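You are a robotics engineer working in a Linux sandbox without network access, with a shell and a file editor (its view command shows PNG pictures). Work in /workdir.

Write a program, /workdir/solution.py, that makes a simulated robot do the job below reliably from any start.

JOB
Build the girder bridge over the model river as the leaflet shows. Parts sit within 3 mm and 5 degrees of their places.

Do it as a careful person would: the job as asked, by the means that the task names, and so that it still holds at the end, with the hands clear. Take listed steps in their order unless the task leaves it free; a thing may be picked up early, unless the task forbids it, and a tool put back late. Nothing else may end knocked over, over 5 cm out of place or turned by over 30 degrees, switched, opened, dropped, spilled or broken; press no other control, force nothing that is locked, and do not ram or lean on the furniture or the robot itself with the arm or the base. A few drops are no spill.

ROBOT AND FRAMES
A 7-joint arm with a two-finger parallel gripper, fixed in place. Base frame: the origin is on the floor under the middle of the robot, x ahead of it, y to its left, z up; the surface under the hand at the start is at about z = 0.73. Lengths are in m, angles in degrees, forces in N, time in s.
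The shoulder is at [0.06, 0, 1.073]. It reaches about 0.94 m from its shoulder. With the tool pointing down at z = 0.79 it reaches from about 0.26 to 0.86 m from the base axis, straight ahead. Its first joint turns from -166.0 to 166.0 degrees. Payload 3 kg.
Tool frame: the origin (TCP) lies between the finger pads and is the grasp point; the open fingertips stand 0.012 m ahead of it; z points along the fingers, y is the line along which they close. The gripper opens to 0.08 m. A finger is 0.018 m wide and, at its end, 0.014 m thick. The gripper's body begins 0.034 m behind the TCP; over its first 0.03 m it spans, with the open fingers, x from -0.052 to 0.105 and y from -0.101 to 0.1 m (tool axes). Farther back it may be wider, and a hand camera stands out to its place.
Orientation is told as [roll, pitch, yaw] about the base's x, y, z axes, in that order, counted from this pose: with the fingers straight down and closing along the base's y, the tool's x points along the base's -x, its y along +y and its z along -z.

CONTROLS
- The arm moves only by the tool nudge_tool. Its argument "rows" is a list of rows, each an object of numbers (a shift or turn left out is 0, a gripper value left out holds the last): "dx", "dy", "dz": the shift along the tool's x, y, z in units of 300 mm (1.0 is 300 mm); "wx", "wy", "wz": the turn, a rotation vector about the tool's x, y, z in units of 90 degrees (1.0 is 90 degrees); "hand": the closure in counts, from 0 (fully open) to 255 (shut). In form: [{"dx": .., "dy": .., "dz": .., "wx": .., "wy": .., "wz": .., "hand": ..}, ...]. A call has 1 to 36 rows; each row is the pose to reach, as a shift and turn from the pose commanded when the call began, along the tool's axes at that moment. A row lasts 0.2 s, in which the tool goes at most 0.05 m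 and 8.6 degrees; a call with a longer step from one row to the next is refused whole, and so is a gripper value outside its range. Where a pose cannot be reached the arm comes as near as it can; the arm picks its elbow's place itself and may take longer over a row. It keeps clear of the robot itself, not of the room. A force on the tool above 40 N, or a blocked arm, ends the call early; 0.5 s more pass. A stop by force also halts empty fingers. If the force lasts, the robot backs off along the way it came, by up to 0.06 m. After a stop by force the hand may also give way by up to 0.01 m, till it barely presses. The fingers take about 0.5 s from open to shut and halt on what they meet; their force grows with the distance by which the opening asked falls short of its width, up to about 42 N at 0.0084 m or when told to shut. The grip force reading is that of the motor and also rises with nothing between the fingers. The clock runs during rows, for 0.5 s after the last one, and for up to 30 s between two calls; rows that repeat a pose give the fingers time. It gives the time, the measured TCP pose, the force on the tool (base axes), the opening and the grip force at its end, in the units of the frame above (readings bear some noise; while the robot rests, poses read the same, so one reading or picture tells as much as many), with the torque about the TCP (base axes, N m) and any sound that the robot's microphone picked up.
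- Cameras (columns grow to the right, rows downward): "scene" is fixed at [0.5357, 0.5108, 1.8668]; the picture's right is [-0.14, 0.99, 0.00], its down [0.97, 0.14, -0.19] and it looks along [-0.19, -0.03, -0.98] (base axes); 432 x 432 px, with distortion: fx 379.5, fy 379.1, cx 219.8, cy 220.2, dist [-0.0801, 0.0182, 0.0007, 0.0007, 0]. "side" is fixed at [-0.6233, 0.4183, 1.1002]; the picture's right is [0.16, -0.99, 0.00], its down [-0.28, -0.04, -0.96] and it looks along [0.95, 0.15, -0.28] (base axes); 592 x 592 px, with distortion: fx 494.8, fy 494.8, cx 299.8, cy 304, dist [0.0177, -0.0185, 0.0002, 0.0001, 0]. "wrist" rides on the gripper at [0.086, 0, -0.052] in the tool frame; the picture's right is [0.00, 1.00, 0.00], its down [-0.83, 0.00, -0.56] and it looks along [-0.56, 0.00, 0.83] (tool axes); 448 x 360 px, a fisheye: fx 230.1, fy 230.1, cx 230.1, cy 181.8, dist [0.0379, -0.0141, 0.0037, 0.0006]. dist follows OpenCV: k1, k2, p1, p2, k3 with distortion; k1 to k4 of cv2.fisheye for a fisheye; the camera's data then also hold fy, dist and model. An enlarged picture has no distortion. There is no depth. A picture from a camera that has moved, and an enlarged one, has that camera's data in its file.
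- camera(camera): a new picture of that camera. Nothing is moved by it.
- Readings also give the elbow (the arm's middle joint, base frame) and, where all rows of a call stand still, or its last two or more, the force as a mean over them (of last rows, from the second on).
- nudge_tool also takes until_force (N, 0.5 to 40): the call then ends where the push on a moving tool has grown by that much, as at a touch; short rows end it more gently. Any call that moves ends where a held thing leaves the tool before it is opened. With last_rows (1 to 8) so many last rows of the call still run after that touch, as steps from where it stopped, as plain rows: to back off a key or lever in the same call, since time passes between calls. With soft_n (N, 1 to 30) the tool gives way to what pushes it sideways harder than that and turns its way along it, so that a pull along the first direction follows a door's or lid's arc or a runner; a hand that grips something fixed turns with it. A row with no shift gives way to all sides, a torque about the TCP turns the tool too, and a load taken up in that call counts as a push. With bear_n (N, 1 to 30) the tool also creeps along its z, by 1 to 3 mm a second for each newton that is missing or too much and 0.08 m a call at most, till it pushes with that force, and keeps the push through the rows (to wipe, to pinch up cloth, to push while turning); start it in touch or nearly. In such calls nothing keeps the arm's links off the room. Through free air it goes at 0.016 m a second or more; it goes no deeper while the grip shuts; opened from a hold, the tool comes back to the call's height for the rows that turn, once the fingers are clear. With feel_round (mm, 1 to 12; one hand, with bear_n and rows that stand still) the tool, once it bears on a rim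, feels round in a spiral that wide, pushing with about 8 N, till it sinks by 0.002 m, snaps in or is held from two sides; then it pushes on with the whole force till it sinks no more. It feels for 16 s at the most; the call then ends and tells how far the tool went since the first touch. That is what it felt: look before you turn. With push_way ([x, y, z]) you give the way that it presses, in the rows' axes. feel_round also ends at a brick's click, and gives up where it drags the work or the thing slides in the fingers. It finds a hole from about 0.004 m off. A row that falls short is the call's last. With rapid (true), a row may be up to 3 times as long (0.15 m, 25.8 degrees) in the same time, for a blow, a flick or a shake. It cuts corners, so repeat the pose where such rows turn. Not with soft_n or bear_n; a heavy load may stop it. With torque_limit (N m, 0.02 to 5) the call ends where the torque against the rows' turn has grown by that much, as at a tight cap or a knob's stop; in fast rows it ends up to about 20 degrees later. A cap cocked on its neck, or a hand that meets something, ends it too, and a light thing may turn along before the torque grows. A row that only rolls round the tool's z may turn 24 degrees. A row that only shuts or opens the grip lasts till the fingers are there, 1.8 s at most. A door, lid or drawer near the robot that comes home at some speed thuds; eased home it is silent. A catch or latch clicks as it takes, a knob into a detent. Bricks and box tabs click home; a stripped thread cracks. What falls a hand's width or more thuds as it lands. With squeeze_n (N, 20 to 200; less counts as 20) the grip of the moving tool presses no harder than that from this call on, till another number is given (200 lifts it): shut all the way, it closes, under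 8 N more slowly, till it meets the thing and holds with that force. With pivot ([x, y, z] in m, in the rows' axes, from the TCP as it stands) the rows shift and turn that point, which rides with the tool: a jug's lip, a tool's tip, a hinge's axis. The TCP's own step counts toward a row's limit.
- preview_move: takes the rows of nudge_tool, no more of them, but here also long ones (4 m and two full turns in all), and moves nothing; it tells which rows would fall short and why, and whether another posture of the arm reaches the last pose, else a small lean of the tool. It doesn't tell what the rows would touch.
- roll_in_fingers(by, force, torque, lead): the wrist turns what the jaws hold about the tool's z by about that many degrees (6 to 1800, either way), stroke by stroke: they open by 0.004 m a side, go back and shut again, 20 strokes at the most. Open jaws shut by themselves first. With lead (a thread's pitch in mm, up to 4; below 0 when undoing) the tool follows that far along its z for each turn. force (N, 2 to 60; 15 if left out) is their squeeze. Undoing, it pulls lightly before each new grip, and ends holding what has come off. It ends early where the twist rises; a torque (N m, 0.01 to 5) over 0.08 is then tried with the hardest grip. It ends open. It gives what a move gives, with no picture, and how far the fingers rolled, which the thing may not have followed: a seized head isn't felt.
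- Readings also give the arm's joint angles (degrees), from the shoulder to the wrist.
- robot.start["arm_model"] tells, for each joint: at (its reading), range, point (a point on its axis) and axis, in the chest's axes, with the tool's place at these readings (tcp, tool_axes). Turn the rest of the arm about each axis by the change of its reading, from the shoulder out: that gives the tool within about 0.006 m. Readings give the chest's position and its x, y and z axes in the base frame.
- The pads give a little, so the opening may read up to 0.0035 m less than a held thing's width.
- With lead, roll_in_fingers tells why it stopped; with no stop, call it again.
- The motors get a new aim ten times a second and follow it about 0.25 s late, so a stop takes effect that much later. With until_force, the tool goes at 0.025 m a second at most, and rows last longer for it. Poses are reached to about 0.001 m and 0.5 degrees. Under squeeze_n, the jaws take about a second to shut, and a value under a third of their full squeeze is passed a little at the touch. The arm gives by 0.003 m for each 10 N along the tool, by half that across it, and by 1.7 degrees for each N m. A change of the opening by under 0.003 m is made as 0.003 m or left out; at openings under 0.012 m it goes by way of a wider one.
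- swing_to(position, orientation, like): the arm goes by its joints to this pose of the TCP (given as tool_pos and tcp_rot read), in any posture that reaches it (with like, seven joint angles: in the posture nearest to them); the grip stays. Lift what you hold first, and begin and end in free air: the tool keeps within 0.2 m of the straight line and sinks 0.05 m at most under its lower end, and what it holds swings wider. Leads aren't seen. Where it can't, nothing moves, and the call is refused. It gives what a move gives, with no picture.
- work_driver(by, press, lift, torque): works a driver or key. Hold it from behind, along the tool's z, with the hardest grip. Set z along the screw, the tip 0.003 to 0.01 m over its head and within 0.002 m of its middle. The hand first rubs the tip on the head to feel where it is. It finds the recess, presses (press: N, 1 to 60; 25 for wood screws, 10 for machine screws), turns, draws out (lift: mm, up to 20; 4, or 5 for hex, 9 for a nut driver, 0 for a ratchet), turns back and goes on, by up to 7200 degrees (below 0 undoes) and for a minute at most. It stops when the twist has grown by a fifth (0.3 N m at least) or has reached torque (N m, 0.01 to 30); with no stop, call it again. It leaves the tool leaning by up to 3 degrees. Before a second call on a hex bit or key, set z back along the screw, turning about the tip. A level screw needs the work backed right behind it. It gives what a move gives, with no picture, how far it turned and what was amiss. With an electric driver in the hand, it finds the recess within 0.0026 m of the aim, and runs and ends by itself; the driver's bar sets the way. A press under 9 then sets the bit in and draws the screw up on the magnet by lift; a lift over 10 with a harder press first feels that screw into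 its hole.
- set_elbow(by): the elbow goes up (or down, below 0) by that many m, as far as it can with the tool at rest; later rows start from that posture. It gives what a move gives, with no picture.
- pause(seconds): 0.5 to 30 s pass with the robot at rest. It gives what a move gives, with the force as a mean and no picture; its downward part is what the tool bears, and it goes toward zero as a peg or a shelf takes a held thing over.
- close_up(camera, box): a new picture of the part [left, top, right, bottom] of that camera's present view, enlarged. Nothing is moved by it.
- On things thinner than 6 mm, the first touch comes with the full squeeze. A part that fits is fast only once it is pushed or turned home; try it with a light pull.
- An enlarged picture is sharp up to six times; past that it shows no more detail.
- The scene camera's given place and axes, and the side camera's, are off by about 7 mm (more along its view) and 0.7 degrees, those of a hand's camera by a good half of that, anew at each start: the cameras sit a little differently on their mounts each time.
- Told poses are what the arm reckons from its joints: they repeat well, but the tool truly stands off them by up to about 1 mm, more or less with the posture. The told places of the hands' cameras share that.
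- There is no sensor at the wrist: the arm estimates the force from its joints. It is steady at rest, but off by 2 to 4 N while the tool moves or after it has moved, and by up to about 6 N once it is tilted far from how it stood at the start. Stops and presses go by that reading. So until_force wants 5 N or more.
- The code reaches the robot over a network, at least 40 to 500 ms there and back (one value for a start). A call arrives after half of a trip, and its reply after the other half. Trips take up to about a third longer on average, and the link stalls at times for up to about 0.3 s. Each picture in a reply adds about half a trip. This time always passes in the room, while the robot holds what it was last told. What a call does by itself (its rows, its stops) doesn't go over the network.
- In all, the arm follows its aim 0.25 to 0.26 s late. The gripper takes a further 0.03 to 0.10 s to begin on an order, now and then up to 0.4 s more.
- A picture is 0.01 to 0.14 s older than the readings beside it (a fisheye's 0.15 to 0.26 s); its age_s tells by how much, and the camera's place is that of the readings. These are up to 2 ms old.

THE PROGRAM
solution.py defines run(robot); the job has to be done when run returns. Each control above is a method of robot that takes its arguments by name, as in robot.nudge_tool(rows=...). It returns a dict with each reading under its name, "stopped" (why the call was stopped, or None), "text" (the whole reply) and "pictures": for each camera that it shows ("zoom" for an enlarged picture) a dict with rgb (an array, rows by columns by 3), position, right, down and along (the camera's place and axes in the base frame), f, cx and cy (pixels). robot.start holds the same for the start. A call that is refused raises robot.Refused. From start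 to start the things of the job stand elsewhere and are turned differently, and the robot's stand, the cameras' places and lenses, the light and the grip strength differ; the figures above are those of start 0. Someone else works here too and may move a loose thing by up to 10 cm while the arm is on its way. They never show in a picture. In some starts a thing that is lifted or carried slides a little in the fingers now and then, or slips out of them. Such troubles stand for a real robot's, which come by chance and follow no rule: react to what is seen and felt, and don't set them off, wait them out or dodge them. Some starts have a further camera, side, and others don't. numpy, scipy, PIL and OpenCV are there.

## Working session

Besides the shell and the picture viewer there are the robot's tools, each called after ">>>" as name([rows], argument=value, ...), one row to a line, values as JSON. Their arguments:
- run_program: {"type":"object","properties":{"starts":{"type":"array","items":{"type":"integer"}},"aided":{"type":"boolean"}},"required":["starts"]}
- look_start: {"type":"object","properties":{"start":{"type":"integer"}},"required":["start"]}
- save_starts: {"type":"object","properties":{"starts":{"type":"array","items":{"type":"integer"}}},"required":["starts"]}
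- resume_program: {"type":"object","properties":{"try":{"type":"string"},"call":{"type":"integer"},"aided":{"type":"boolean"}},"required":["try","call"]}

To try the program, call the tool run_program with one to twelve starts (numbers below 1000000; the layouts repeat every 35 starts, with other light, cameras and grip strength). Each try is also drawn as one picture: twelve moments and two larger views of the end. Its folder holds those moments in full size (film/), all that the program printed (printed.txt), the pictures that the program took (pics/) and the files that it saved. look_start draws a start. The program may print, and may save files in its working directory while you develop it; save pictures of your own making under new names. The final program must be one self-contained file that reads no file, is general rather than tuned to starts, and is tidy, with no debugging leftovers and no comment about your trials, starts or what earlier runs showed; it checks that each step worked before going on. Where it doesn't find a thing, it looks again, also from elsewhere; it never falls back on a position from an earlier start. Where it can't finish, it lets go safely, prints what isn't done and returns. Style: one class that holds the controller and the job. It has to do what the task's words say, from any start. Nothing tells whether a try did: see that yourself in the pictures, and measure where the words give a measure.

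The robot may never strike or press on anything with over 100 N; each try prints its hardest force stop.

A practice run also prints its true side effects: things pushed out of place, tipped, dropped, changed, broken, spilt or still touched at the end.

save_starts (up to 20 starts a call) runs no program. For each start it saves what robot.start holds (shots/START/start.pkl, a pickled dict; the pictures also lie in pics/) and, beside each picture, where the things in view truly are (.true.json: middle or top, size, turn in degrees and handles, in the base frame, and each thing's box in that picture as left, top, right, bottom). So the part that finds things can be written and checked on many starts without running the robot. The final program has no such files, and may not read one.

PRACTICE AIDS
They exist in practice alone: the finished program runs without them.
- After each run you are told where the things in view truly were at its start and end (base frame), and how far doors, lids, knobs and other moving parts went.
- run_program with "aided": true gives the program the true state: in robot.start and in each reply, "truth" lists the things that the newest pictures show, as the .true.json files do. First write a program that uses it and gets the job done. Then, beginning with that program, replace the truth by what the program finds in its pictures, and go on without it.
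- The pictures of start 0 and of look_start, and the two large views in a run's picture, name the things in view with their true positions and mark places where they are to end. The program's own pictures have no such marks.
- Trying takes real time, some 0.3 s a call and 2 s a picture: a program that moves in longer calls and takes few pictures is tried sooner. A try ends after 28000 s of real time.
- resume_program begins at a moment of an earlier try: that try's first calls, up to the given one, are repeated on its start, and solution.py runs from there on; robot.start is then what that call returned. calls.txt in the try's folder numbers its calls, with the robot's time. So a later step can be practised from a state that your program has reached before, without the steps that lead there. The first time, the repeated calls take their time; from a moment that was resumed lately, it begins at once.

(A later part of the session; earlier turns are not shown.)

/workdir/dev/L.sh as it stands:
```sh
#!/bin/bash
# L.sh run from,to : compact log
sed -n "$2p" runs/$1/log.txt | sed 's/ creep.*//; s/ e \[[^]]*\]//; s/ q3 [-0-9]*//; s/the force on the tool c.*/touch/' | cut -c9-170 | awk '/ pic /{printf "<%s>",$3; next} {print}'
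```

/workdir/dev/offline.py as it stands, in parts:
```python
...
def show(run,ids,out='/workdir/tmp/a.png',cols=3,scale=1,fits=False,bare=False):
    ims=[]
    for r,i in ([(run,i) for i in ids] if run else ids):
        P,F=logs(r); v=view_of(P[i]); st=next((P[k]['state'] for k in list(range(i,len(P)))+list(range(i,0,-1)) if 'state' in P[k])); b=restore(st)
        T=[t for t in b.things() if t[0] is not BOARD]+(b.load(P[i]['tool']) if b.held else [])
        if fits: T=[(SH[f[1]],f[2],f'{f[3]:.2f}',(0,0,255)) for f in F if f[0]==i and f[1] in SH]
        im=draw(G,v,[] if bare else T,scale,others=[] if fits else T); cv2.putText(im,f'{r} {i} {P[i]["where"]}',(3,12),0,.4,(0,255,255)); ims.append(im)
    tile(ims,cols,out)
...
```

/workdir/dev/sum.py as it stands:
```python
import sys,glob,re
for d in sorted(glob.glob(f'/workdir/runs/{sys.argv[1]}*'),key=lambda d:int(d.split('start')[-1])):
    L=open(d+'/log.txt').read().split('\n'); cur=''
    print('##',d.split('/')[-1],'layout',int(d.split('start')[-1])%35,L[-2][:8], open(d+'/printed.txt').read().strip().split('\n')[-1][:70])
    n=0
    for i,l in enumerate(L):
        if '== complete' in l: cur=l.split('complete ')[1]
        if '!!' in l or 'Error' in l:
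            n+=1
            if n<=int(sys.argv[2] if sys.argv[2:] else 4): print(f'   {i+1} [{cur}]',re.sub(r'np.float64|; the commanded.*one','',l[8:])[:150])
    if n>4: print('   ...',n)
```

>>> run_program(starts=[108,109,112,114,116,119], aided=true)

```text
start 108: the program ran to its end; ended at 758 s after 451 calls; force stops 0; side effects: none; picture: runs/015_start108/film.png
truly, at the start (base frame, m): river base middle [0.427, 0.447, 0.742], turned -103.0 degrees; stone pier middle [0.142, 0.646, 0.765], turned -140.0 degrees; pier cap middle [0.119, 0.512, 0.745], turned -109.0 degrees; plate girder middle [0.259, 0.764, 0.757], turned -44.0 degrees; cross beam middle [0.276, 0.621, 0.748], turned -142.0 degrees; cross beam middle [0.206, 0.565, 0.748], turned 6.0 degrees; bridge railing middle [0.23, 0.734, 0.758], turned -44.0 degrees; stone pier middle [0.785, 0.079, 0.757], turned 143.0 degrees; pier cap middle [0.553, 0.086, 0.746], turned -38.0 degrees; plate girder middle [0.728, 0.297, 0.757], turned -45.0 degrees; cross beam middle [0.599, 0.179, 0.748], turned 35.0 degrees; cross beam middle [0.476, 0.24, 0.736], turned 135.0 degrees; bridge railing middle [0.699, 0.267, 0.758], turned -45.0 degrees; track deck middle [0.653, 0.221, 0.747], turned -45.0 degrees; bridge deck board middle [0.646, 0.215, 0.743], turned -45.0 degrees
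truly, at the end (base frame, m): river base middle [0.427, 0.447, 0.742], turned -103.0 degrees; stone pier middle [0.408, 0.364, 0.773], turned -103.0 degrees; pier cap middle [0.446, 0.53, 0.8], turned -103.0 degrees; plate girder middle [0.399, 0.454, 0.815], turned -103.0 degrees; cross beam middle [0.449, 0.541, 0.831], turned -103.0 degrees; cross beam middle [0.421, 0.416, 0.831], turned -103.0 degrees; bridge railing middle [0.384, 0.457, 0.85], turned -103.0 degrees; stone pier middle [0.446, 0.529, 0.773], turned -103.0 degrees; pier cap middle [0.409, 0.364, 0.8], turned 77.0 degrees; plate girder middle [0.457, 0.441, 0.815], turned -103.0 degrees; cross beam middle [0.407, 0.354, 0.831], turned 77.0 degrees; cross beam middle [0.435, 0.478, 0.831], turned -103.0 degrees; bridge railing middle [0.472, 0.437, 0.85], turned -103.0 degrees; track deck middle [0.429, 0.447, 0.838], turned 77.0 degrees; bridge leaflet middle [0.771, 0.609, 0.863], turned -37.0 degrees; bridge deck board middle [0.646, 0.215, 0.743], turned -45.0 degrees
Trouble: the cross beam is not where it was.
Trouble: the cross beam is not where it was.
Trouble: the fingers did not close on the cross beam.
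Trouble: the railing has slipped from the fingers.
The bridge is built.

start 109: the program ran to its end; ended at 1024 s after 610 calls; force stops 0; side effects: none; picture: runs/015_start109/film.png
truly, at the start (base frame, m): river base middle [0.451, 0.407, 0.742], turned -106.0 degrees; stone pier middle [0.163, 0.738, 0.765], turned 53.0 degrees; pier cap middle [0.043, 0.665, 0.746], turned -15.0 degrees; plate girder middle [0.262, 0.757, 0.757], turned -50.0 degrees; cross beam middle [0.196, 0.603, 0.748], turned 82.0 degrees; cross beam middle [0.198, 0.463, 0.74], turned -81.0 degrees; bridge railing middle [0.23, 0.73, 0.758], turned -50.0 degrees; stone pier middle [0.64, 0.061, 0.765], turned -49.0 degrees; pier cap middle [0.595, 0.114, 0.746], turned -49.0 degrees; plate girder middle [0.738, 0.275, 0.757], turned -49.0 degrees; cross beam middle [0.554, 0.161, 0.748], turned -49.0 degrees; cross beam middle [0.492, 0.17, 0.748], turned 134.0 degrees; bridge railing middle [0.706, 0.248, 0.758], turned -49.0 degrees; track deck middle [0.657, 0.205, 0.747], turned -49.0 degrees; bridge parts board middle [0.173, 0.683, 0.743], turned -50.0 degrees
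truly, at the end (base frame, m): river base middle [0.451, 0.407, 0.742], turned -106.0 degrees; stone pier middle [0.475, 0.489, 0.773], turned 74.0 degrees; pier cap middle [0.428, 0.326, 0.8], turned -106.0 degrees; plate girder middle [0.48, 0.399, 0.815], turned -106.0 degrees; cross beam middle [0.442, 0.377, 0.831], turned 74.0 degrees; cross beam middle [0.478, 0.5, 0.831], turned -106.0 degrees; bridge railing middle [0.495, 0.395, 0.85], turned -106.0 degrees; stone pier middle [0.427, 0.326, 0.773], turned 74.0 degrees; pier cap middle [0.475, 0.489, 0.8], turned 74.0 degrees; plate girder middle [0.423, 0.416, 0.815], turned -106.0 degrees; cross beam middle [0.46, 0.439, 0.831], turned -106.0 degrees; cross beam middle [0.426, 0.315, 0.831], turned 74.0 degrees; bridge railing middle [0.408, 0.421, 0.85], turned -106.0 degrees; track deck middle [0.451, 0.408, 0.841], turned 73.0 degrees; bridge leaflet middle [0.742, 0.633, 0.863], turned -56.0 degrees; bridge deck board middle [0.651, 0.2, 0.743], turned -49.0 degrees
Trouble: there is no way to grip the cap.
Trouble: the cap is not where it was.
Trouble: the fingers did not close on the cap.
Trouble: the girder does not go home.
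Trouble: there is no way to grip the track.
Trouble: there is no way to grip the track.
Trouble: the track has slipped from the fingers.
Trouble: there is no way to grip the track.
The bridge is built.

start 112: the program ran to its end; ended at 474 s after 305 calls; force stops 0; side effects: none; picture: runs/015_start112/film.png
truly, at the start (base frame, m): river base middle [0.496, 0.46, 0.742], turned -144.0 degrees; stone pier middle [0.27, 0.68, 0.765], turned 113.0 degrees; pier cap middle [0.195, 0.582, 0.746], turned 144.0 degrees; plate girder middle [0.336, 0.761, 0.757], turned -42.0 degrees; cross beam middle [0.158, 0.736, 0.748], turned 149.0 degrees; cross beam middle [0.337, 0.574, 0.748], turned -91.0 degrees; bridge railing middle [0.308, 0.73, 0.758], turned -42.0 degrees; stone pier middle [0.677, 0.023, 0.757], turned 46.0 degrees; pier cap middle [0.745, 0.074, 0.746], turned 19.0 degrees; plate girder middle [0.809, 0.298, 0.757], turned -43.0 degrees; cross beam middle [0.639, 0.164, 0.748], turned -43.0 degrees; cross beam middle [0.568, 0.174, 0.748], turned 158.0 degrees; bridge railing middle [0.781, 0.268, 0.758], turned -43.0 degrees; track deck middle [0.736, 0.22, 0.747], turned -43.0 degrees; bridge deck board middle [0.73, 0.213, 0.743], turned -43.0 degrees
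truly, at the end (base frame, m): river base middle [0.496, 0.46, 0.742], turned -144.0 degrees; stone pier middle [0.427, 0.411, 0.773], turned 36.0 degrees; pier cap middle [0.427, 0.411, 0.8], turned -145.0 degrees; plate girder middle [0.479, 0.484, 0.815], turned -145.0 degrees; cross beam middle [0.523, 0.478, 0.831], turned -145.0 degrees; cross beam middle [0.419, 0.404, 0.831], turned -144.0 degrees; bridge railing middle [0.47, 0.496, 0.85], turned -145.0 degrees; stone pier middle [0.565, 0.51, 0.773], turned 35.0 degrees; pier cap middle [0.566, 0.509, 0.8], turned 35.0 degrees; plate girder middle [0.514, 0.436, 0.815], turned -145.0 degrees; cross beam middle [0.471, 0.441, 0.831], turned 36.0 degrees; cross beam middle [0.575, 0.515, 0.831], turned -144.0 degrees; bridge railing middle [0.522, 0.423, 0.85], turned 35.0 degrees; track deck middle [0.496, 0.459, 0.838], turned -145.0 degrees; bridge leaflet middle [0.788, 0.599, 0.863], turned -51.0 degrees; bridge deck board middle [0.73, 0.213, 0.743], turned -43.0 degrees
The bridge is built.

start 114: the program ran to its end; ended at 532 s after 366 calls; force stops 0; side effects: none; picture: runs/015_start114/film.png
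truly, at the start (base frame, m): river base middle [0.482, 0.413, 0.742], turned 57.0 degrees; stone pier middle [0.158, 0.603, 0.765], turned -161.0 degrees; pier cap middle [0.181, 0.76, 0.746], turned -126.0 degrees; plate girder middle [0.346, 0.748, 0.757], turned -42.0 degrees; cross beam middle [0.147, 0.719, 0.748], turned 41.0 degrees; cross beam middle [0.323, 0.603, 0.748], turned 123.0 degrees; bridge railing middle [0.318, 0.717, 0.758], turned -42.0 degrees; stone pier middle [0.708, 0.093, 0.765], turned -84.0 degrees; pier cap middle [0.651, 0.142, 0.746], turned -46.0 degrees; plate girder middle [0.785, 0.311, 0.757], turned -46.0 degrees; cross beam middle [0.607, 0.187, 0.748], turned -46.0 degrees; cross beam middle [0.525, 0.193, 0.748], turned 161.0 degrees; bridge railing middle [0.755, 0.282, 0.758], turned -46.0 degrees; track deck middle [0.708, 0.237, 0.747], turned -46.0 degrees
truly, at the end (base frame, m): river base middle [0.482, 0.413, 0.742], turned 57.0 degrees; stone pier middle [0.527, 0.485, 0.773], turned -122.0 degrees; pier cap middle [0.528, 0.485, 0.8], turned -123.0 degrees; plate girder middle [0.457, 0.431, 0.815], turned -123.0 degrees; cross beam middle [0.499, 0.442, 0.831], turned 57.0 degrees; cross beam middle [0.534, 0.495, 0.831], turned 58.0 degrees; bridge railing middle [0.445, 0.438, 0.85], turned -123.0 degrees; stone pier middle [0.435, 0.342, 0.773], turned 58.0 degrees; pier cap middle [0.436, 0.342, 0.8], turned 58.0 degrees; plate girder middle [0.507, 0.398, 0.815], turned -123.0 degrees; cross beam middle [0.465, 0.388, 0.831], turned 57.0 degrees; cross beam middle [0.431, 0.334, 0.831], turned -122.0 degrees; bridge railing middle [0.521, 0.39, 0.85], turned -123.0 degrees; track deck middle [0.492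, 0.43, 0.84], turned -122.0 degrees; bridge leaflet middle [0.803, 0.572, 0.863], turned -37.0 degrees; bridge deck board middle [0.701, 0.231, 0.743], turned -46.0 degrees
Trouble: the pier is not where it was.
Trouble: the cap does not seem to sit right.
Trouble: the cap is not where it was.
The bridge is built.

start 116: the program ran to its end; ended at 482 s after 342 calls; force stops 0; side effects: none; picture: runs/015_start116/film.png
truly, at the start (base frame, m): river base middle [0.437, 0.302, 0.742], turned -122.0 degrees; stone pier middle [0.057, 0.533, 0.765], turned -139.0 degrees; pier cap middle [0.113, 0.696, 0.746], turned 65.0 degrees; plate girder middle [0.283, 0.681, 0.757], turned -49.0 degrees; cross beam middle [0.306, 0.541, 0.748], turned -127.0 degrees; cross beam middle [0.165, 0.445, 0.748], turned 16.0 degrees; bridge railing middle [0.252, 0.654, 0.758], turned -49.0 degrees; stone pier middle [0.677, -0.025, 0.764], turned 25.0 degrees; pier cap middle [0.592, 0.041, 0.746], turned -40.0 degrees; plate girder middle [0.707, 0.224, 0.757], turned -40.0 degrees; cross beam middle [0.544, 0.081, 0.748], turned -40.0 degrees; cross beam middle [0.504, 0.115, 0.748], turned -40.0 degrees; bridge railing middle [0.68, 0.192, 0.758], turned -40.0 degrees; track deck middle [0.638, 0.142, 0.747], turned -40.0 degrees; bridge parts board middle [0.196, 0.605, 0.743], turned -49.0 degrees
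truly, at the end (base frame, m): river base middle [0.437, 0.302, 0.742], turned -122.0 degrees; stone pier middle [0.482, 0.374, 0.773], turned -122.0 degrees; pier cap middle [0.482, 0.374, 0.8], turned 59.0 degrees; plate girder middle [0.412, 0.317, 0.815], turned -121.0 degrees; cross beam middle [0.488, 0.383, 0.831], turned -122.0 degrees; cross beam middle [0.455, 0.329, 0.831], turned 58.0 degrees; bridge railing middle [0.4, 0.326, 0.85], turned -122.0 degrees; stone pier middle [0.392, 0.229, 0.773], turned 58.0 degrees; pier cap middle [0.393, 0.229, 0.8], turned 59.0 degrees; plate girder middle [0.463, 0.286, 0.815], turned -122.0 degrees; cross beam middle [0.421, 0.274, 0.831], turned 58.0 degrees; cross beam middle [0.388, 0.22, 0.831], turned 58.0 degrees; bridge railing middle [0.477, 0.278, 0.85], turned 58.0 degrees; track deck middle [0.438, 0.301, 0.838], turned 58.0 degrees; bridge leaflet middle [0.705, 0.527, 0.863], turned -35.0 degrees; bridge deck board middle [0.633, 0.135, 0.743], turned -40.0 degrees
Trouble: there is no way to grip the track.
The bridge is built.

start 119: the program ran to its end; ended at 790 s after 426 calls; force stops 0; side effects: none; picture: runs/015_start119/film.png
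truly, at the start (base frame, m): river base middle [0.445, 0.448, 0.742], turned 52.0 degrees; stone pier middle [0.104, 0.812, 0.765], turned 38.0 degrees; pier cap middle [0.056, 0.605, 0.746], turned -160.0 degrees; plate girder middle [0.243, 0.808, 0.757], turned -47.0 degrees; cross beam middle [0.02, 0.734, 0.748], turned -27.0 degrees; cross beam middle [0.236, 0.652, 0.748], turned -18.0 degrees; bridge railing middle [0.213, 0.779, 0.758], turned -47.0 degrees; stone pier middle [0.594, 0.095, 0.765], turned 25.0 degrees; pier cap middle [0.559, 0.165, 0.746], turned -53.0 degrees; plate girder middle [0.712, 0.318, 0.757], turned -53.0 degrees; cross beam middle [0.482, 0.185, 0.748], turned 149.0 degrees; cross beam middle [0.485, 0.298, 0.748], turned -44.0 degrees; bridge railing middle [0.678, 0.292, 0.758], turned -53.0 degrees; track deck middle [0.697, 0.149, 0.743], turned -50.0 degrees; bridge parts board middle [0.159, 0.729, 0.743], turned -47.0 degrees
truly, at the end (base frame, m): river base middle [0.445, 0.448, 0.742], turned 52.0 degrees; stone pier middle [0.497, 0.516, 0.773], turned 52.0 degrees; pier cap middle [0.497, 0.516, 0.8], turned -127.0 degrees; plate girder middle [0.422, 0.467, 0.815], turned -128.0 degrees; cross beam middle [0.465, 0.475, 0.831], turned -128.0 degrees; cross beam middle [0.504, 0.525, 0.831], turned 52.0 degrees; bridge railing middle [0.481, 0.421, 0.85], turned -128.0 degrees; stone pier middle [0.393, 0.381, 0.773], turned 52.0 degrees; pier cap middle [0.393, 0.381, 0.8], turned 52.0 degrees; plate girder middle [0.469, 0.431, 0.815], turned -128.0 degrees; cross beam middle [0.426, 0.424, 0.831], turned -128.0 degrees; cross beam middle [0.387, 0.373, 0.831], turned -128.0 degrees; bridge railing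 middle [0.525, 0.387, 0.733], turned -133.0 degrees; track deck middle [0.445, 0.449, 0.838], turned -128.0 degrees; bridge deck board middle [0.62, 0.247, 0.743], turned -53.0 degrees; bridge leaflet middle [0.712, 0.666, 0.863], turned -64.0 degrees
Trouble: the railing does not seem to sit right.
Trouble: there is no way to grip the railing.
Trouble: there is no way to grip the railing.
Trouble: there is no way to grip the railing.
Trouble: there is no way to grip the railing.
Trouble: there is no way to grip the railing.
Trouble: there is no way to grip the railing.
Trouble: there is no way to grip the railing.
Trouble: there is no way to grip the railing.
Trouble: there is no way to grip the railing.
Trouble: there is no way to grip the railing.
Trouble: there is no way to grip the railing.
Trouble: there is no way to grip the railing.
Trouble: there is no way to grip the railing.
Trouble: there is no way to grip the railing.
Not built in: railing
```

```bash
cd /workdir && python dev/sum.py 015 12
```

```text
## 015_start108 layout 3 [ 2315]  The bridge is built.
   334 [cross beam 9] !! approach the cross beam is not where it was [0.07, 0.05, 0.06, 0.07, 0.06, 0.08, 0.06, 0.21]
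   371 [cross beam 9] !! approach the cross beam is not where it was [0.02, 0.1, 0.08, 0.02, 0.02, 0.03, 0.02, 0.07]
   417 [cross beam 9] !! pick the fingers did not close on the cross beam []
   551 [railing 12] !! go the railing has slipped from the fingers []
## 015_start109 layout 4 [ 3336]  The bridge is built.
   169 [cap 3] !! approach there is no way to grip the cap [0.25, 0.55, 0.31, 0.27, 0.34, 0.25, 0.33, 0.22]
   196 [cap 3] !! approach the cap is not where it was [0.27, 0.47, 0.33, 0.25, 0.33, 0.28, 0.29, 0.26]
   238 [cap 3] !! pick the fingers did not close on the cap []
   405 [girder 5] !! build_in the girder does not go home [0.53, 0.5, 0.46, 0.52, 0.52, 0.42, 0.51, 0.53]
   599 [track 10] !! approach there is no way to grip the track [0.61, 0.5, 0.46, 0.44, 0.52, 0.5, 0.51, 0.57]
   634 [track 10] !! approach there is no way to grip the track [0.61, 0.46, 0.48, 0.43, 0.46, 0.5, 0.5, 0.61]
   675 [track 10] !! go the track has slipped from the fingers []
   715 [track 10] !! approach there is no way to grip the track [0.62, 0.47, 0.46, 0.46, 0.44, 0.51, 0.51, 0.58]
   ... 8
## 015_start112 layout 7 [ 1531]  The bridge is built.
## 015_start114 layout 9 [ 1711]  The bridge is built.
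   72 [pier 1] !! approach the pier is not where it was [0.07, 0.08, 0.07, 0.08, 0.06, 0.1, 0.06, 0.1]
   154 [cap 2] !! build_in the cap does not seem to sit right [0.65, 0.37, 0.65, 0.35, 0.38, 0.33, 0.37, 0.45]
   196 [cap 3] !! approach the cap is not where it was [0.19, 0.18, 0.18, 0.22, 0.14, 0.15, 0.12, 0.11]
## 015_start116 layout 11 [ 1637]  The bridge is built.
   352 [track 10] !! approach there is no way to grip the track [0.67, 0.56, 0.55, 0.5, 0.53, 0.54, 0.56, 0.63]
## 015_start119 layout 14 [ 2476]  Not built in: railing
   387 [railing 11] !! build_in the railing does not seem to sit right [0.77, 0.77, 0.78, 0.77, 0.78, 0.78, 0.71, 0.68]
   429 [railing 12] !! approach there is no way to grip the railing []
   444 [railing 12] !! approach there is no way to grip the railing []
   457 [railing 12] !! approach there is no way to grip the railing []
   470 [railing 12] !! approach there is no way to grip the railing []
   483 [railing 12] !! approach there is no way to grip the railing []
   496 [railing 12] !! approach there is no way to grip the railing []
   509 [railing 12] !! approach there is no way to grip the railing []
   522 [railing 12] !! approach there is no way to grip the railing []
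   535 [railing 12] !! approach there is no way to grip the railing []
   548 [railing 12] !! approach there is no way to grip the railing []
   561 [railing 12] !! approach there is no way to grip the railing []
   ... 15
```

```bash
cd /workdir && grep -n "complete\|==" runs/015_start114/log.txt | head -40; dev/L.sh 015_start114 $(grep -n "complete track" runs/015_start114/log.txt | head -1 | cut -d: -f1),+50
```

```text
38:[  126] == complete pier 0
65:[  249] == complete pier 1
73:[  268] == recover 1
76:[  274] == rescan 1
84:[  302] == complete pier 1
127:[  428] == complete cap 2
155:[  504] == recover 3
158:[  509] == rescan 3
169:[  557] == complete cap 3
181:[  667] == set_down 3
189:[  707] == complete cap 3
197:[  726] == recover 3
200:[  733] == rescan 3
206:[  764] == complete cap 3
233:[  869] == complete girder 4
260:[  952] == complete girder 5
287:[ 1039] == complete cross beam 6
314:[ 1109] == complete cross beam 7
342:[ 1198] == complete cross beam 8
369:[ 1290] == complete cross beam 9
396:[ 1390] == complete track 10
432:[ 1499] == complete railing 11
459:[ 1592] == complete railing 12
== complete track 10
  plan 1.29 grasp [0 0 14.6][180 0 180] open 65.0 direct
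  #292 nudge 14 [] t=443.2 [678.2 208.5 817.2] [0.2, 0.0, 134.0] F [-1 0 0] w 64.6 
<88>  #294 nudge 6 [] t=445.0 [708.2 237.1 817.2] [0.2, 0.0, 134.0] F [0 0 -1] w 64.6 
<89>  locate track True [-18 0 -0.3 -0.5 -0.6 -0.2] [721.2 223 739.4][-0.5 -0.5 134] m=0.61/0.62 n=1334
  plan 1.27 grasp [0 0 14.6][180 0 180] open 65.0 direct
  #297 nudge 6 [] t=447.6 [692.1 196.5 817.5] [-0.3, 0.0, 134.1] F [1 2 -1] w 64.6 
<90>  #299 nudge 6 [] t=449.5 [720.3 224.1 816.6] [-0.1, -0.1, 134.1] F [0 1 0] w 64.6 
<91>  locate track True [-0.1 0.2 0.6 -0.3 -0.3 0] [721.1 222.8 739.6][-0.3 -0.4 134] m=0.57/0.50 n=1372
  #301 nudge 2 [] t=451.1 [721.2 223.6 816.8] [-0.1, -0.1, 134.1] F [0 0 0] w 64.6 
  #302 nudge 7 ['until'] t=454.1 [720.2 224.7 753.6] [-0.1, -0.1, 134.1] F [1 0 0] w 64.6 
  #303 nudge 2 ['squee'] t=455.3 [720.4 224.5 753.6] [0.0, -0.3, 134.1] F [1 1 0] w 57.5 
  #304 nudge 4 [] t=456.6 [720.5 223.8 776.2] [0.0, -0.4, 134.1] F [0 0 -2] w 57.5 
  #305 nudge 15 [] t=460.3 [483.6 416.1 881.8] [0.0, 0.0, 57.4] F [1 -1 -1] w 57.5 
<92>  hold [0 0 -0.4 0.3 -0.1 0] m=0.57/0.51 n=526
  base [-0.3 0.5 0.2 -0.1 -0.1 -0.3] m=0.62
  #307 nudge 3 ['until'] t=462.6 [482.6 413.9 858.9] [0.5, -0.1, 57.2] F [0 0 0] w 57.5 
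<93>  hold [0 0 -0.1 0.2 -0.2 0] m=0.57/0.51 n=523
  base [0.7 0.5 0.5 -0.1 -0.1 0.5] m=0.64
  #309 nudge 2 [] t=464.4 [481.9 414.7 857.7] [0.5, -0.1, 57.7] F [1 -1 0] w 57.5 
  #310 nudge 2 ['until'] t=465.8 [482.9 415.1 847.7] [0.0, 0.3, 57.8] F [0 1 1] w 57.5 stopped in row 2: touch
<94>  hold [-0.1 0 -0.2 0 1.1 0] m=0.57/0.51 n=532
  base [-0.5 0.5 0.1 0 0 0] m=0.63
  #312 nudge 2 [] t=467.6 [482.8 414.9 847.7] [-0.1, -0.2, 57.8] F [0 0 -1] w 64.3 
  #313 nudge 5 [] t=469.1 [482.8 414.8 898] [-0.1, -0.2, 57.8] F [0 0 -1] w 64.3 
<95>  #315 nudge 6 [] t=471.0 [448.7 435.9 897.5] [-0.1, -0.2, 57.8] F [0 0 -1] w 64.3 
<96>  sits_right track True [0.8 -0.8 1.9 0.1 0.5 0] [482.2 414.2 832.7][0 0.3 57.6] m=0.55/0.48 n=1357
== complete railing 11
  plan 1.13 grasp [28 0 30][180 0 0] open 20.0 direct
  #318 nudge 16 [] t=475.6 [746.3 233.1 815.5] [0.4, -0.2, 134.1] F [-1 1 0] w 20.4 
<97>  #320 nudge 6 [] t=477.4 [775.1 262.7 817.3] [-0.1, 0.3, 134.1] F [0 -1 0] w 20.4 
<98>  locate railing True [0 -0.8 0.2 -0.5 0.4 -0.1] [754.6 281 740][-0.7 0.2 -45.9] m=0.66/0.53 n=606
  #322 nudge 2 [] t=478.8 [773.8 262.6 817.4] [-0.1, -0.2, 134.1] F [1 -1 -1] w 20.4 
  #323 nudge 5 ['until'] t=481.3 [774.3 261.6 769.4] [-0.1, -0.2, 134.1] F [-1 0 0] w 20.4 
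  #324 nudge 2 ['squee'] t=482.4 [774 261.6 769.7] [0.2, 0.2, 134.1] F [0 1 1] w 5.1 
  #325 nudge 4 [] t=483.8 [773.8 262.2 791.6] [0.2, 0.2, 134.1] F [0 0 0] w 5.1 
  #326 nudge 15 [] t=487.4 [503.3 365.4 898.5] [0.3, 0.0, 57.8] F [-1 1 0] w 5.1 
<99>  hold [-0.2 0 0.6 0.3 0 0] m=0.74/0.73 n=120
  base [0 -0.2 -0.5 0 0.1 0.1] m=0.46
```

```bash
cd /workdir && dev/L.sh 015_start109 575,800
```

```text
  plan 1.25 grasp [0 0 14.6][180 0 180] open 65.0 direct
  #412 nudge 14 [] t=741.7 [628.4 178 817.7] [-0.3, 0.4, 131.3] F [1 -1 2] w 65.0 
<127>  #414 nudge 6 [] t=743.9 [659 204.5 817] [0.0, 0.1, 131.2] F [0 -1 1] w 65.0 
<128>  locate track True [-18.8 0.4 0.6 -0.3 -0.4 -0.4] [670.6 189.9 739.6][-0.4 -0.2 130.8] m=0.60/0.61 n=1333
  plan 1.24 grasp [0 0 14.6][180 0 180] open 65.0 direct
  #417 nudge 6 [] t=746.9 [640.2 164.6 817.1] [0.0, 0.1, 130.7] F [1 0 0] w 65.0 
<129>  #419 nudge 6 [] t=749.0 [671.1 189.6 817] [0.0, 0.1, 130.8] F [1 -1 0] w 65.0 
<130>  locate track True [-18.1 0.1 0.4 -0.2 -0.2 0] [682.2 176.2 739.7][-0.2 -0.2 130.8] m=0.54/0.57 n=1324
  plan 1.25 grasp [0 0 14.6][180 0 180] open 65.0 direct
  #422 nudge 6 [] t=752.1 [652 151.2 817.4] [0.0, 0.1, 130.7] F [1 1 2] w 65.0 
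<131>  #424 nudge 6 [] t=754.2 [682.4 176.9 817.2] [0.0, 0.1, 130.8] F [1 0 2] w 65.0 
<132>  locate track True [-18.3 0.2 0.3 -0.1 -0.3 0.1] [694 162.4 739.5][-0.1 -0.3 130.9] m=0.50/0.55 n=1332
  plan 1.25 grasp [0 0 14.6][180 0 180] open 65.0 direct
  #427 nudge 6 [] t=757.2 [663.8 136.4 816.2] [-0.3, -0.3, 130.8] F [1 0 1] w 65.0 
<133>  #429 nudge 6 [] t=759.4 [695 163 817.4] [0.0, 0.1, 130.8] F [1 -1 1] w 65.0 
<134>  locate track True [-18 0.2 0.4 -0.1 -0.4 0] [705.6 148.8 739.4][-0.1 -0.4 130.9] m=0.46/0.53 n=1329
!! approach there is no way to grip the track [0.61, 0.5, 0.46, 0.44, 0.52, 0.5, 0.51, 0.57]
== recover 10
  #431 nudge 2 [] t=761.5 [694.9 163 817.5] [0.0, 0.1, 130.8] F [1 -1 1] w 72.0 
  #432 nudge 5 [] t=763.1 [694.6 162.6 911.8] [0.0, 0.1, 130.8] F [2 -1 0] w 72.0 
== rescan 10
  #434 nudge 19 [] t=767.8 [620.5 192.5 994.7] [0.0, -1.2, 18.8] F [2 -1 1] w 80.1 
<135>  #437 nudge 10 [] t=771.0 [699.2 250.1 989.9] [0.0, 21.4, 48.8] F [1 0 2] w 80.1 
<136>  loose track [658.7 204.1 738.6][0.6 0 -49.1] 0.68
== complete track 10
  plan 1.38 grasp [0 0 14.6][180 0 0] open 65.0 direct
  #440 nudge 16 [] t=781.1 [627.5 177.8 817.4] [-0.7, -0.1, 130.8] F [0 0 1] w 65.0 
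<137>  #442 nudge 6 [] t=783.3 [659 204.4 816.6] [-0.7, -0.1, 130.8] F [1 -1 0] w 65.0 
<138>  locate track True [18.4 -0.6 0.9 -0.3 0.2 -0.1] [670.3 189.8 739.5][0.4 0.2 -49.2] m=0.61/0.60 n=1330
  plan 1.24 grasp [0 0 14.6][180 0 0] open 65.0 direct
  #445 nudge 6 [] t=786.3 [640.2 164.1 817.8] [0.0, 0.0, 130.9] F [1 0 1] w 65.0 
<139>  #447 nudge 6 [] t=788.4 [671.2 190.1 816.8] [0.0, 0.0, 130.9] F [1 -1 1] w 65.0 
<140>  locate track True [17.9 0.1 0.1 0.3 0.3 0.1] [682.1 176.3 739.3][0.3 0.4 -49.1] m=0.56/0.58 n=1334
  plan 1.25 grasp [0 0 14.6][180 0 0] open 65.0 direct
  #450 nudge 6 [] t=791.4 [652.6 151 817] [0.0, 0.0, 130.9] F [2 0 1] w 65.0 
<141>  #452 nudge 6 [] t=793.6 [681.3 176.5 816.8] [-0.2, 0.2, 130.4] F [0 -1 0] w 65.0 
<142>  locate track True [18 0 0.1 0.3 0.4 0] [693.9 162.8 739.1][0.3 0.5 -49.1] m=0.51/0.57 n=1333
  plan 1.25 grasp [0 0 14.6][180 0 0] open 65.0 direct
  #455 nudge 6 [] t=796.6 [664.8 137.4 817.1] [0.2, -0.1, 130.9] F [1 -1 1] w 65.0 
<143>  #457 nudge 6 [] t=798.8 [693.3 162.9 817.3] [0.2, -0.1, 130.9] F [1 0 2] w 65.0 
<144>  locate track True [18.4 -0.1 0.5 0.2 0.3 0.1] [705.7 148.8 739.3][0.2 0.4 -49.1] m=0.47/0.53 n=1333
!! approach there is no way to grip the track [0.61, 0.46, 0.48, 0.43, 0.46, 0.5, 0.5, 0.61]
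== recover 10
  #459 nudge 2 [] t=800.6 [694.1 162.8 817.6] [0.2, 0.0, 130.9] F [0 -1 2] w 72.0 
  #460 nudge 5 [] t=802.3 [693.4 162.5 912.1] [0.2, -0.1, 130.9] F [2 -1 1] w 72.0 
== rescan 10
  #462 nudge 19 [] t=807.1 [620.6 191.6 994.4] [0.1, -1.2, 18.7] F [1 -2 1] w 80.1 
<145>  #465 nudge 10 [] t=810.3 [718.9 192.6 990.6] [-0.2, 21.0, -11.0] F [1 0 0] w 80.1 
<146>  loose track [658.2 204.2 738.9][-0.4 -0.1 131] 0.65
== complete track 10
  plan 1.44 grasp [0 0 14.6][180 0 0] open 65.0 direct
  #468 nudge 11 [] t=819.7 [628.3 178 817.7] [0.8, 0.4, -49.2] F [1 0 0] w 65.0 
<147>  #470 nudge 6 [] t=821.9 [657.4 204.6 816.4] [0.3, 0.0, -49.2] F [1 0 2] w 65.0 
<148>  locate track True [18.9 -0.2 0 0.3 0 -0.1] [645.9 218.6 738.9][0 -0.1 130.9] m=0.62/0.66 n=1321
  plan 1.45 grasp [0 0 14.6][180 0 0] open 65.0 direct
  #473 nudge 6 [] t=824.9 [616.5 192.7 817.3] [-0.1, 0.0, -49.0] F [0 0 1] w 65.0 
<149>  #475 nudge 6 [] t=827.0 [646.2 218.5 817.3] [-0.1, 0.0, -49.1] F [1 -1 1] w 65.0 
<150>  locate track True [18 0.2 0 -0.1 0 0] [634 232.1 738.8][-0.1 0 130.9] m=0.57/0.61 n=1320
  plan 1.51 grasp [0 0 14.6][180 0 0] open 65.0 direct
  #478 nudge 6 [] t=830.1 [604 206.8 816.7] [0.1, -0.1, -49.6] F [2 -1 0] w 65.0 
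<151>  #480 nudge 6 [] t=832.2 [633.7 232.1 817.4] [0.1, -0.1, -49.1] F [0 -1 1] w 65.0 
<152>  locate track True [18.2 -0.2 0.4 0 -0.2 0] [622.3 246 739.1][0 -0.2 130.9] m=0.52/0.57 n=1297
  plan 1.53 grasp [0 0 14.6][180 0 180] open 65.0 direct
  #483 nudge 24 [] t=838.8 [595.8 220.7 817.4] [0.1, -0.3, 116.1] F [1 0 1] w 65.0 
  #484 nudge 4 [] t=840.3 [592.4 220 817.1] [-0.3, 0.0, 130.4] F [2 0 0] w 65.0 
<153>  #486 nudge 6 [] t=842.4 [622.8 246.4 816.2] [0.0, 0.0, 130.9] F [1 -1 0] w 65.0 
<154>  locate track True [-1.8 0.4 0.4 -0.2 -0.1 -0.1] [623.3 244.3 739.1][-0.2 -0.1 130.8] m=0.49/0.41 n=1401
  #488 nudge 2 [] t=844.3 [623.2 244.4 816.6] [-0.1, 0.0, 130.9] F [0 0 1] w 65.0 
  #489 nudge 7 ['until'] t=847.5 [624.1 244.9 753.7] [0.2, 0.4, 130.9] F [2 0 2] w 65.0 
  #490 nudge 2 ['squee'] t=848.8 [624.2 244.8 753.8] [0.2, 0.4, 130.9] F [2 0 2] w 57.5 
  #491 nudge 4 [] t=850.3 [623.7 244.5 775.4] [0.2, 0.3, 130.9] F [1 0 1] w 57.5 
  #492 nudge 14 [] t=851.7 [612.8 256.6 817] [0.0, 0.3, 126.8] F [1 0 0] w 0.0 stopped in row 4: the held thing left the tool; the commanded pose is 
!! go the track has slipped from the fingers []
== recover 10
  #493 nudge 5 [] t=853.4 [612.7 256.5 912] [0.0, 0.3, 126.8] F [1 -1 0] w 0.0 
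== rescan 10
  #495 nudge 18 [] t=858.3 [575.5 239.6 994.8] [-0.1, -1.0, 24.9] F [0 -1 1] w 80.1 
<155>  #498 nudge 8 [] t=861.0 [668.8 282 990.4] [0.0, 21.1, 24.7] F [1 0 2] w 80.1 
<156>  base [1.2 -1.1 -1.7 0.1 -0.2 0] m=0.58
  sits_right cross beam True [0.2 0.5 1.6 0.3 0.8 -0.3] [442.4 376.5 821.9][0.1 0.7 -16.3] m=0.64/0.65 n=73
  sits_right cross beam None [0 0 0 0 0 0] [459.7 437.6 820.1][-0.2 -0.1 -16] m=0.00/0.40 n=0
  sits_right cross beam True [-0.6 0.2 1.3 0.5 0.9 -0.1] [423.9 314.9 821.8][0.3 0.8 -16.2] m=0.67/0.64 n=203
  sits_right cross beam None [0 0 0 0 0 0] [477.4 499.1 819.9][-0.2 -0.1 -16] m=0.00/0.40 n=0
  sits_right track False [-13.6 -1 2.5 -0.1 2.9 -0.1] [453.7 420.2 831.6][0 2.7 -106.1] m=0.28/0.32 n=109
  loose track [659.9 205.2 738.4][-0.3 0 131.1] 0.65
== complete track 10
  plan 1.54 grasp [0 0 14.6][180 0 180] open 65.0 direct
  #501 nudge 19 [] t=872.5 [629.5 179.4 816.9] [-0.3, -0.1, 131.1] F [0 0 1] w 65.0 
<157>  #503 nudge 6 [] t=874.6 [659.5 204.7 817.4] [-0.3, -0.1, 131.1] F [1 -1 1] w 65.0 
<158>  locate track True [-18.4 0.3 0.6 -0.2 -0.4 -0.1] [671.8 191.1 739][-0.4 -0.4 131] m=0.60/0.61 n=1333
  plan 1.25 grasp [0 0 14.6][180 0 180] open 65.0 direct
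  #506 nudge 6 [] t=877.6 [642.4 166 817.4] [0.0, 0.4, 131.1] F [0 0 1] w 65.0 
<159>  #508 nudge 6 [] t=879.8 [672.1 191 817] [0.1, -0.4, 130.6] F [1 -1 1] w 65.0 
<160>  locate track True [-18 0.1 0.2 -0.2 -0.4 0.1] [683.4 177.4 739.1][-0.2 -0.4 131] m=0.56/0.59 n=1333
  plan 1.25 grasp [0 0 14.6][180 0 180] open 65.0 direct
  #511 nudge 6 [] t=882.7 [653.8 152.3 817] [0.1, 0.3, 131.1] F [0 -1 1] w 65.0 
<161>  #513 nudge 6 [] t=884.9 [683.4 176.9 817.2] [-0.2, -0.1, 131.1] F [0 -1 1] w 65.0 
<162>  locate track True [-18 0 0.2 -0.2 -0.4 0] [695.2 163.9 739.1][-0.2 -0.5 131] m=0.51/0.56 n=1333
  plan 1.25 grasp [0 0 14.6][180 0 180] open 65.0 direct
  #516 nudge 6 [] t=887.9 [665.3 138.3 816.5] [-0.2, -0.1, 130.7] F [1 0 2] w 65.0 
<163>  #518 nudge 6 [] t=890.0 [695.5 163.8 816.9] [0.2, 0.0, 131.0] F [0 0 0] w 65.0 
<164>  locate track True [-18 0 0.1 0 -0.4 0.1] [707 150.2 739][0 -0.5 131.1] m=0.46/0.53 n=1335
!! approach there is no way to grip the track [0.62, 0.47, 0.46, 0.46, 0.44, 0.51, 0.51, 0.58]
== recover 10
  #520 nudge 2 [] t=891.9 [695.4 163.9 816.8] [0.2, 0.0, 131.0] F [0 0 1] w 72.0 
  #521 nudge 5 [] t=893.5 [696.1 164.2 912.1] [0.2, 0.0, 131.0] F [1 0 1] w 72.0 
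== rescan 10
  #523 nudge 20 [] t=898.6 [621.6 192.3 994.9] [0.0, -1.2, 18.9] F [0 -1 0] w 80.1 
<165>  #526 nudge 10 [] t=901.8 [719.4 193.4 989.7] [-0.2, 21.3, -11.5] F [0 1 1] w 80.1 
<166>  loose track [659.6 205 738.9][-0.2 -0.1 131.1] 0.65
== complete track 10
  plan 1.66 grasp [0 0 14.6][180 0 0] open 65.0 direct
  #529 nudge 11 [] t=911.2 [630.4 178.5 816.9] [0.5, -0.1, -48.6] F [0 0 2] w 65.0 
<167>  #531 nudge 6 [] t=913.3 [659.3 204.9 817] [0.2, 0.2, -49.2] F [1 0 1] w 65.0 
<168>  locate track True [1.2 -0.1 0 0.2 0.1 -0.1] [658.9 205.9 738.9][0 0 131.1] m=0.63/0.59 n=1380
  #533 nudge 2 [] t=915.2 [659.1 206.1 817.2] [-0.1, -0.2, -48.7] F [1 -1 1] w 65.0 
  #534 nudge 7 ['until'] t=918.4 [658.9 207.4 753.1] [0.1, 0.2, -49.2] F [0 0 2] w 65.0 
  #535 nudge 2 ['squee'] t=919.6 [658.8 207.4 753.1] [0.1, 0.2, -49.2] F [0 0 2] w 57.5 
  #536 nudge 4 [] t=921.1 [659.2 207.4 775.2] [0.1, 0.2, -49.2] F [1 0 0] w 57.5 
  #537 nudge 21 [] t=926.1 [450.5 406.4 880.2] [0.0, 0.3, 73.6] F [0 0 1] w 57.5 
<169>  hold [0.2 0 -0.7 0 -0.1 -0.2] m=0.51/0.47 n=512
  base [-0.7 0.6 1.2 -0.2 0.3 -0.2] m=0.62
  #539 nudge 3 ['until'] t=929.8 [451.7 405.9 858.7] [0.0, 0.3, 74.1] F [2 -1 0] w 57.5 
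<170>  hold [0.2 0 -0.4 0.1 -0.5 0] m=0.53/0.48 n=510
  base [0.2 -0.1 0.7 0 0.1 0.1] m=0.64
  #541 nudge 2 [] t=932.9 [451.8 406.2 858] [-0.2, 0.8, 73.6] F [1 0 1] w 57.5 
  #542 nudge 2 ['until'] t=934.5 [452.7 406.4 846.7] [0.0, 0.8, 73.5] F [0 0 2] w 57.5 stopped in row 2: touch
<171>  hold [0 0 -0.1 0.1 0 0] m=0.53/0.48 n=508
  base [0 0.2 -0.4 0.1 -0.1 0] m=0.58
  #544 nudge 2 [] t=938.1 [451.7 406.3 846.7] [0.5, 0.9, 73.5] F [1 -1 1] w 64.5 
  #545 nudge 5 [] t=939.8 [452.3 406.2 896.8] [0.5, 0.9, 73.5] F [1 0 1] w 64.5 
<172>  #547 nudge 6 [] t=942.0 [413.7 417.9 896.7] [0.5, 0.9, 73.5] F [1 -1 1] w 64.5 
<173>  sits_right track True [-0.3 0.7 -0.4 0.2 0.4 0.2] [452.4 406.7 830.3][0.2 0.5 -105.9] m=0.63/0.55 n=1349
== complete railing 11
  plan 1.09 grasp [28 0 30][180 0 0] open 20.0 direct
  #550 nudge 17 [] t=947.1 [756 250.8 818.7] [-0.2, 0.3, 130.8] F [0 -1 1] w 20.0 
<174>  #552 nudge 6 [] t=949.2 [726.4 227.1 817.3] [0.2, 0.1, 130.7] F [0 0 1] w 20.0 
<175>  locate railing True [0.6 -0.6 0.7 0.5 0.4 -0.1] [707.4 246.2 739.8][0.3 0.2 -49.1] m=0.69/0.57 n=682
  #554 nudge 2 [] t=950.9 [726.5 225.2 817.2] [-0.2, 0.4, 130.7] F [0 0 1] w 20.0 
  #555 nudge 5 ['until'] t=953.5 [725.9 225.7 768.4] [0.2, 0.1, 131.3] F [1 0 1] w 20.0 
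  #556 nudge 2 ['squee'] t=954.7 [726 225.6 768.6] [-0.1, -0.2, 131.1] F [1 0 2] w 4.9 
  #557 nudge 4 [] t=956.2 [725.7 225.4 790.5] [-0.1, -0.2, 131.1] F [0 -1 0] w 4.9 
  #558 nudge 16 [] t=960.3 [400.7 394.2 895.3] [-0.3, -0.2, 73.6] F [0 0 1] w 4.9 
  #559 set_e 0 ['by'] t=961.3 [400.7 394.3 895.3] [-0.3, -0.2, 73.6] F [0 0 1] w 4.9 
<176>  hold [0.7 0 -0.6 -0.2 -0.1 -0.3] m=0.67/0.67 n=248
  base [-0.2 0.8 -0.8 0 -0.1 0.2] m=0.55
  #561 nudge 3 ['until'] t=963.5 [402.1 393.5 874] [-0.3, -0.2, 73.7] F [1 -1 1] w 4.9 
<177>  hold [0.2 0 -0.9 -0.1 -0.2 0] m=0.70/0.70 n=225
  base [-0.1 -0.1 0.5 0 0 0] m=0.50
  #563 nudge 2 [] t=965.3 [402.3 393.2 872.2] [-0.3, -0.2, 73.6] F [-1 -1 2] w 4.9 
  #564 nudge 2 ['until'] t=966.8 [402.6 393.5 860.5] [-0.3, -0.3, 74.1] F [0 0 2] w 4.9 stopped in row 2: touch
  #565 nudge 2 [] t=968.1 [402.6 393.6 860.5] [-0.5, 0.2, 74.1] F [0 -1 2] w 10.9 
  #566 nudge 5 [] t=969.8 [401.6 394 910.4] [-0.5, 0.2, 74.1] F [1 0 1] w 10.9 
  #567 set_e 0 ['by'] t=970.8 [401.6 394.1 910.2] [-0.5, 0.2, 74.1] F [1 0 0] w 10.9 
<178>  #569 nudge 6 [] t=972.9 [363.7 405 910.4] [-0.5, 0.2, 74.1] F [2 -1 1] w 10.9 
  #570 set_e 0 ['by'] t=973.9 [363.7 405 910.3] [-0.5, 0.2, 74.1] F [2 0 1] w 10.9 
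<179>  sits_right railing True [-0.4 0.1 0.9 0 0.2 0.2] [409.3 419.6 832.3][0.1 0.3 -105.7] m=0.59/0.59 n=726
== complete railing 12
  plan 0.89 grasp [28 0 30][180 0 0] open 20.0 direct
  #573 nudge 15 [] t=978.5 [218.9 683.2 818.4] [-0.3, -0.1, 129.9] F [1 -1 2] w 20.0 
  #574 set_e 0 ['by'] t=979.8 [218.1 682.9 818.1] [-0.1, -0.2, 129.8] F [1 0 2] w 20.0 
<180>  #576 nudge 6 [] t=982.0 [248.8 707.9 816.7] [-0.1, -0.2, 129.8] F [0 0 0] w 20.0 
<181>  locate railing True [1.8 0.6 3 1 -0.3 0] [232.3 728.9 742][1.2 -0.2 -50.1] m=0.63/0.53 n=700
  #578 nudge 2 [] t=983.6 [249.5 708 816.7] [-1.0, 0.4, 129.8] F [0 0 1] w 20.0 
  #579 nudge 5 ['until'] t=986.1 [250.5 707.5 771.5] [-1.2, 0.0, 129.8] F [1 -2 1] w 20.0 
  #580 nudge 2 ['squee'] t=987.4 [250.3 707.4 771.7] [-1.2, 0.0, 129.7] F [0 -2 1] w 4.9 
  #581 nudge 4 [] t=988.8 [250 706.9 794] [-1.2, 0.0, 129.8] F [1 0 0] w 4.9 
  #582 nudge 18 [] t=993.1 [487.4 368 897.9] [-0.2, -0.4, 74.0] F [0 0 0] w 4.9 
<182>  hold [7.9 0 0.8 0.7 -4 0.5] m=0.50/0.59 n=233
  base [0 -0.5 -0.5 -0.1 0 0.2] m=0.54
```

```bash
cd /workdir && cat dev/vis.py | head -50; python -c "
import sys; sys.path.insert(0,'dev')
from offline import *
show(None,[('015_start109',127),('015_start109',128),('015_start109',169),('015_start109',171),('015_start109',172),('015_start109',173)],bare=True)
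"
```

```text
import sys,pickle,cv2,numpy as np,time,glob
def load(*parts):
    g={}
    exec(compile(''.join(open(f).read() for f in sorted(glob.glob('/workdir/src/*.py')) if not parts or f.split('/')[-1][0] in parts),'bridge','exec'),g)
    mv=g['make_view']
    def make_view(pic,*a): v=mv(pic,*a); v.rgb=pic['rgb']; return v
    g['make_view']=make_view; np.set_printoptions(suppress=True,linewidth=200,precision=2); return g
def draw(G,view,things,scale=2,others=(),gam=1.0):
    im=cv2.resize((255*(view.rgb/255.)**gam).astype(np.uint8)[:,:,::-1],None,fx=scale,fy=scale,interpolation=cv2.INTER_CUBIC)
    for t in things:
        shape,pose=t[:2]; col=t[3] if len(t)>3 else (0,255,0)
        idx=G['visible_edges'](view,shape,pose,others)
        uv=(G['project'](view,G['apply'](pose,shape.points[idx]))[0]+.5)*scale-.5
        for u in uv: cv2.circle(im,(int(round(u[0]*8)),int(round(u[1]*8))),6,col,-1,cv2.LINE_AA,3)
        if len(t)>2 and len(uv): cv2.putText(im,t[2],tuple(int(v) for v in uv.mean(0)),0,.45,(255,0,255),1,cv2.LINE_AA)
    return im
def tile(ims,cols,out):
    H=max(i.shape[0] for i in ims); W=max(i.shape[1] for i in ims); M=np.zeros(((len(ims)+cols-1)//cols*H,cols*W,3),np.uint8)
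    for k,i in enumerate(ims): r,c=divmod(k,cols); M[r*H:r*H+i.shape[0],c*W:c*W+i.shape[1]]=i
    cv2.imwrite(out,M)
```

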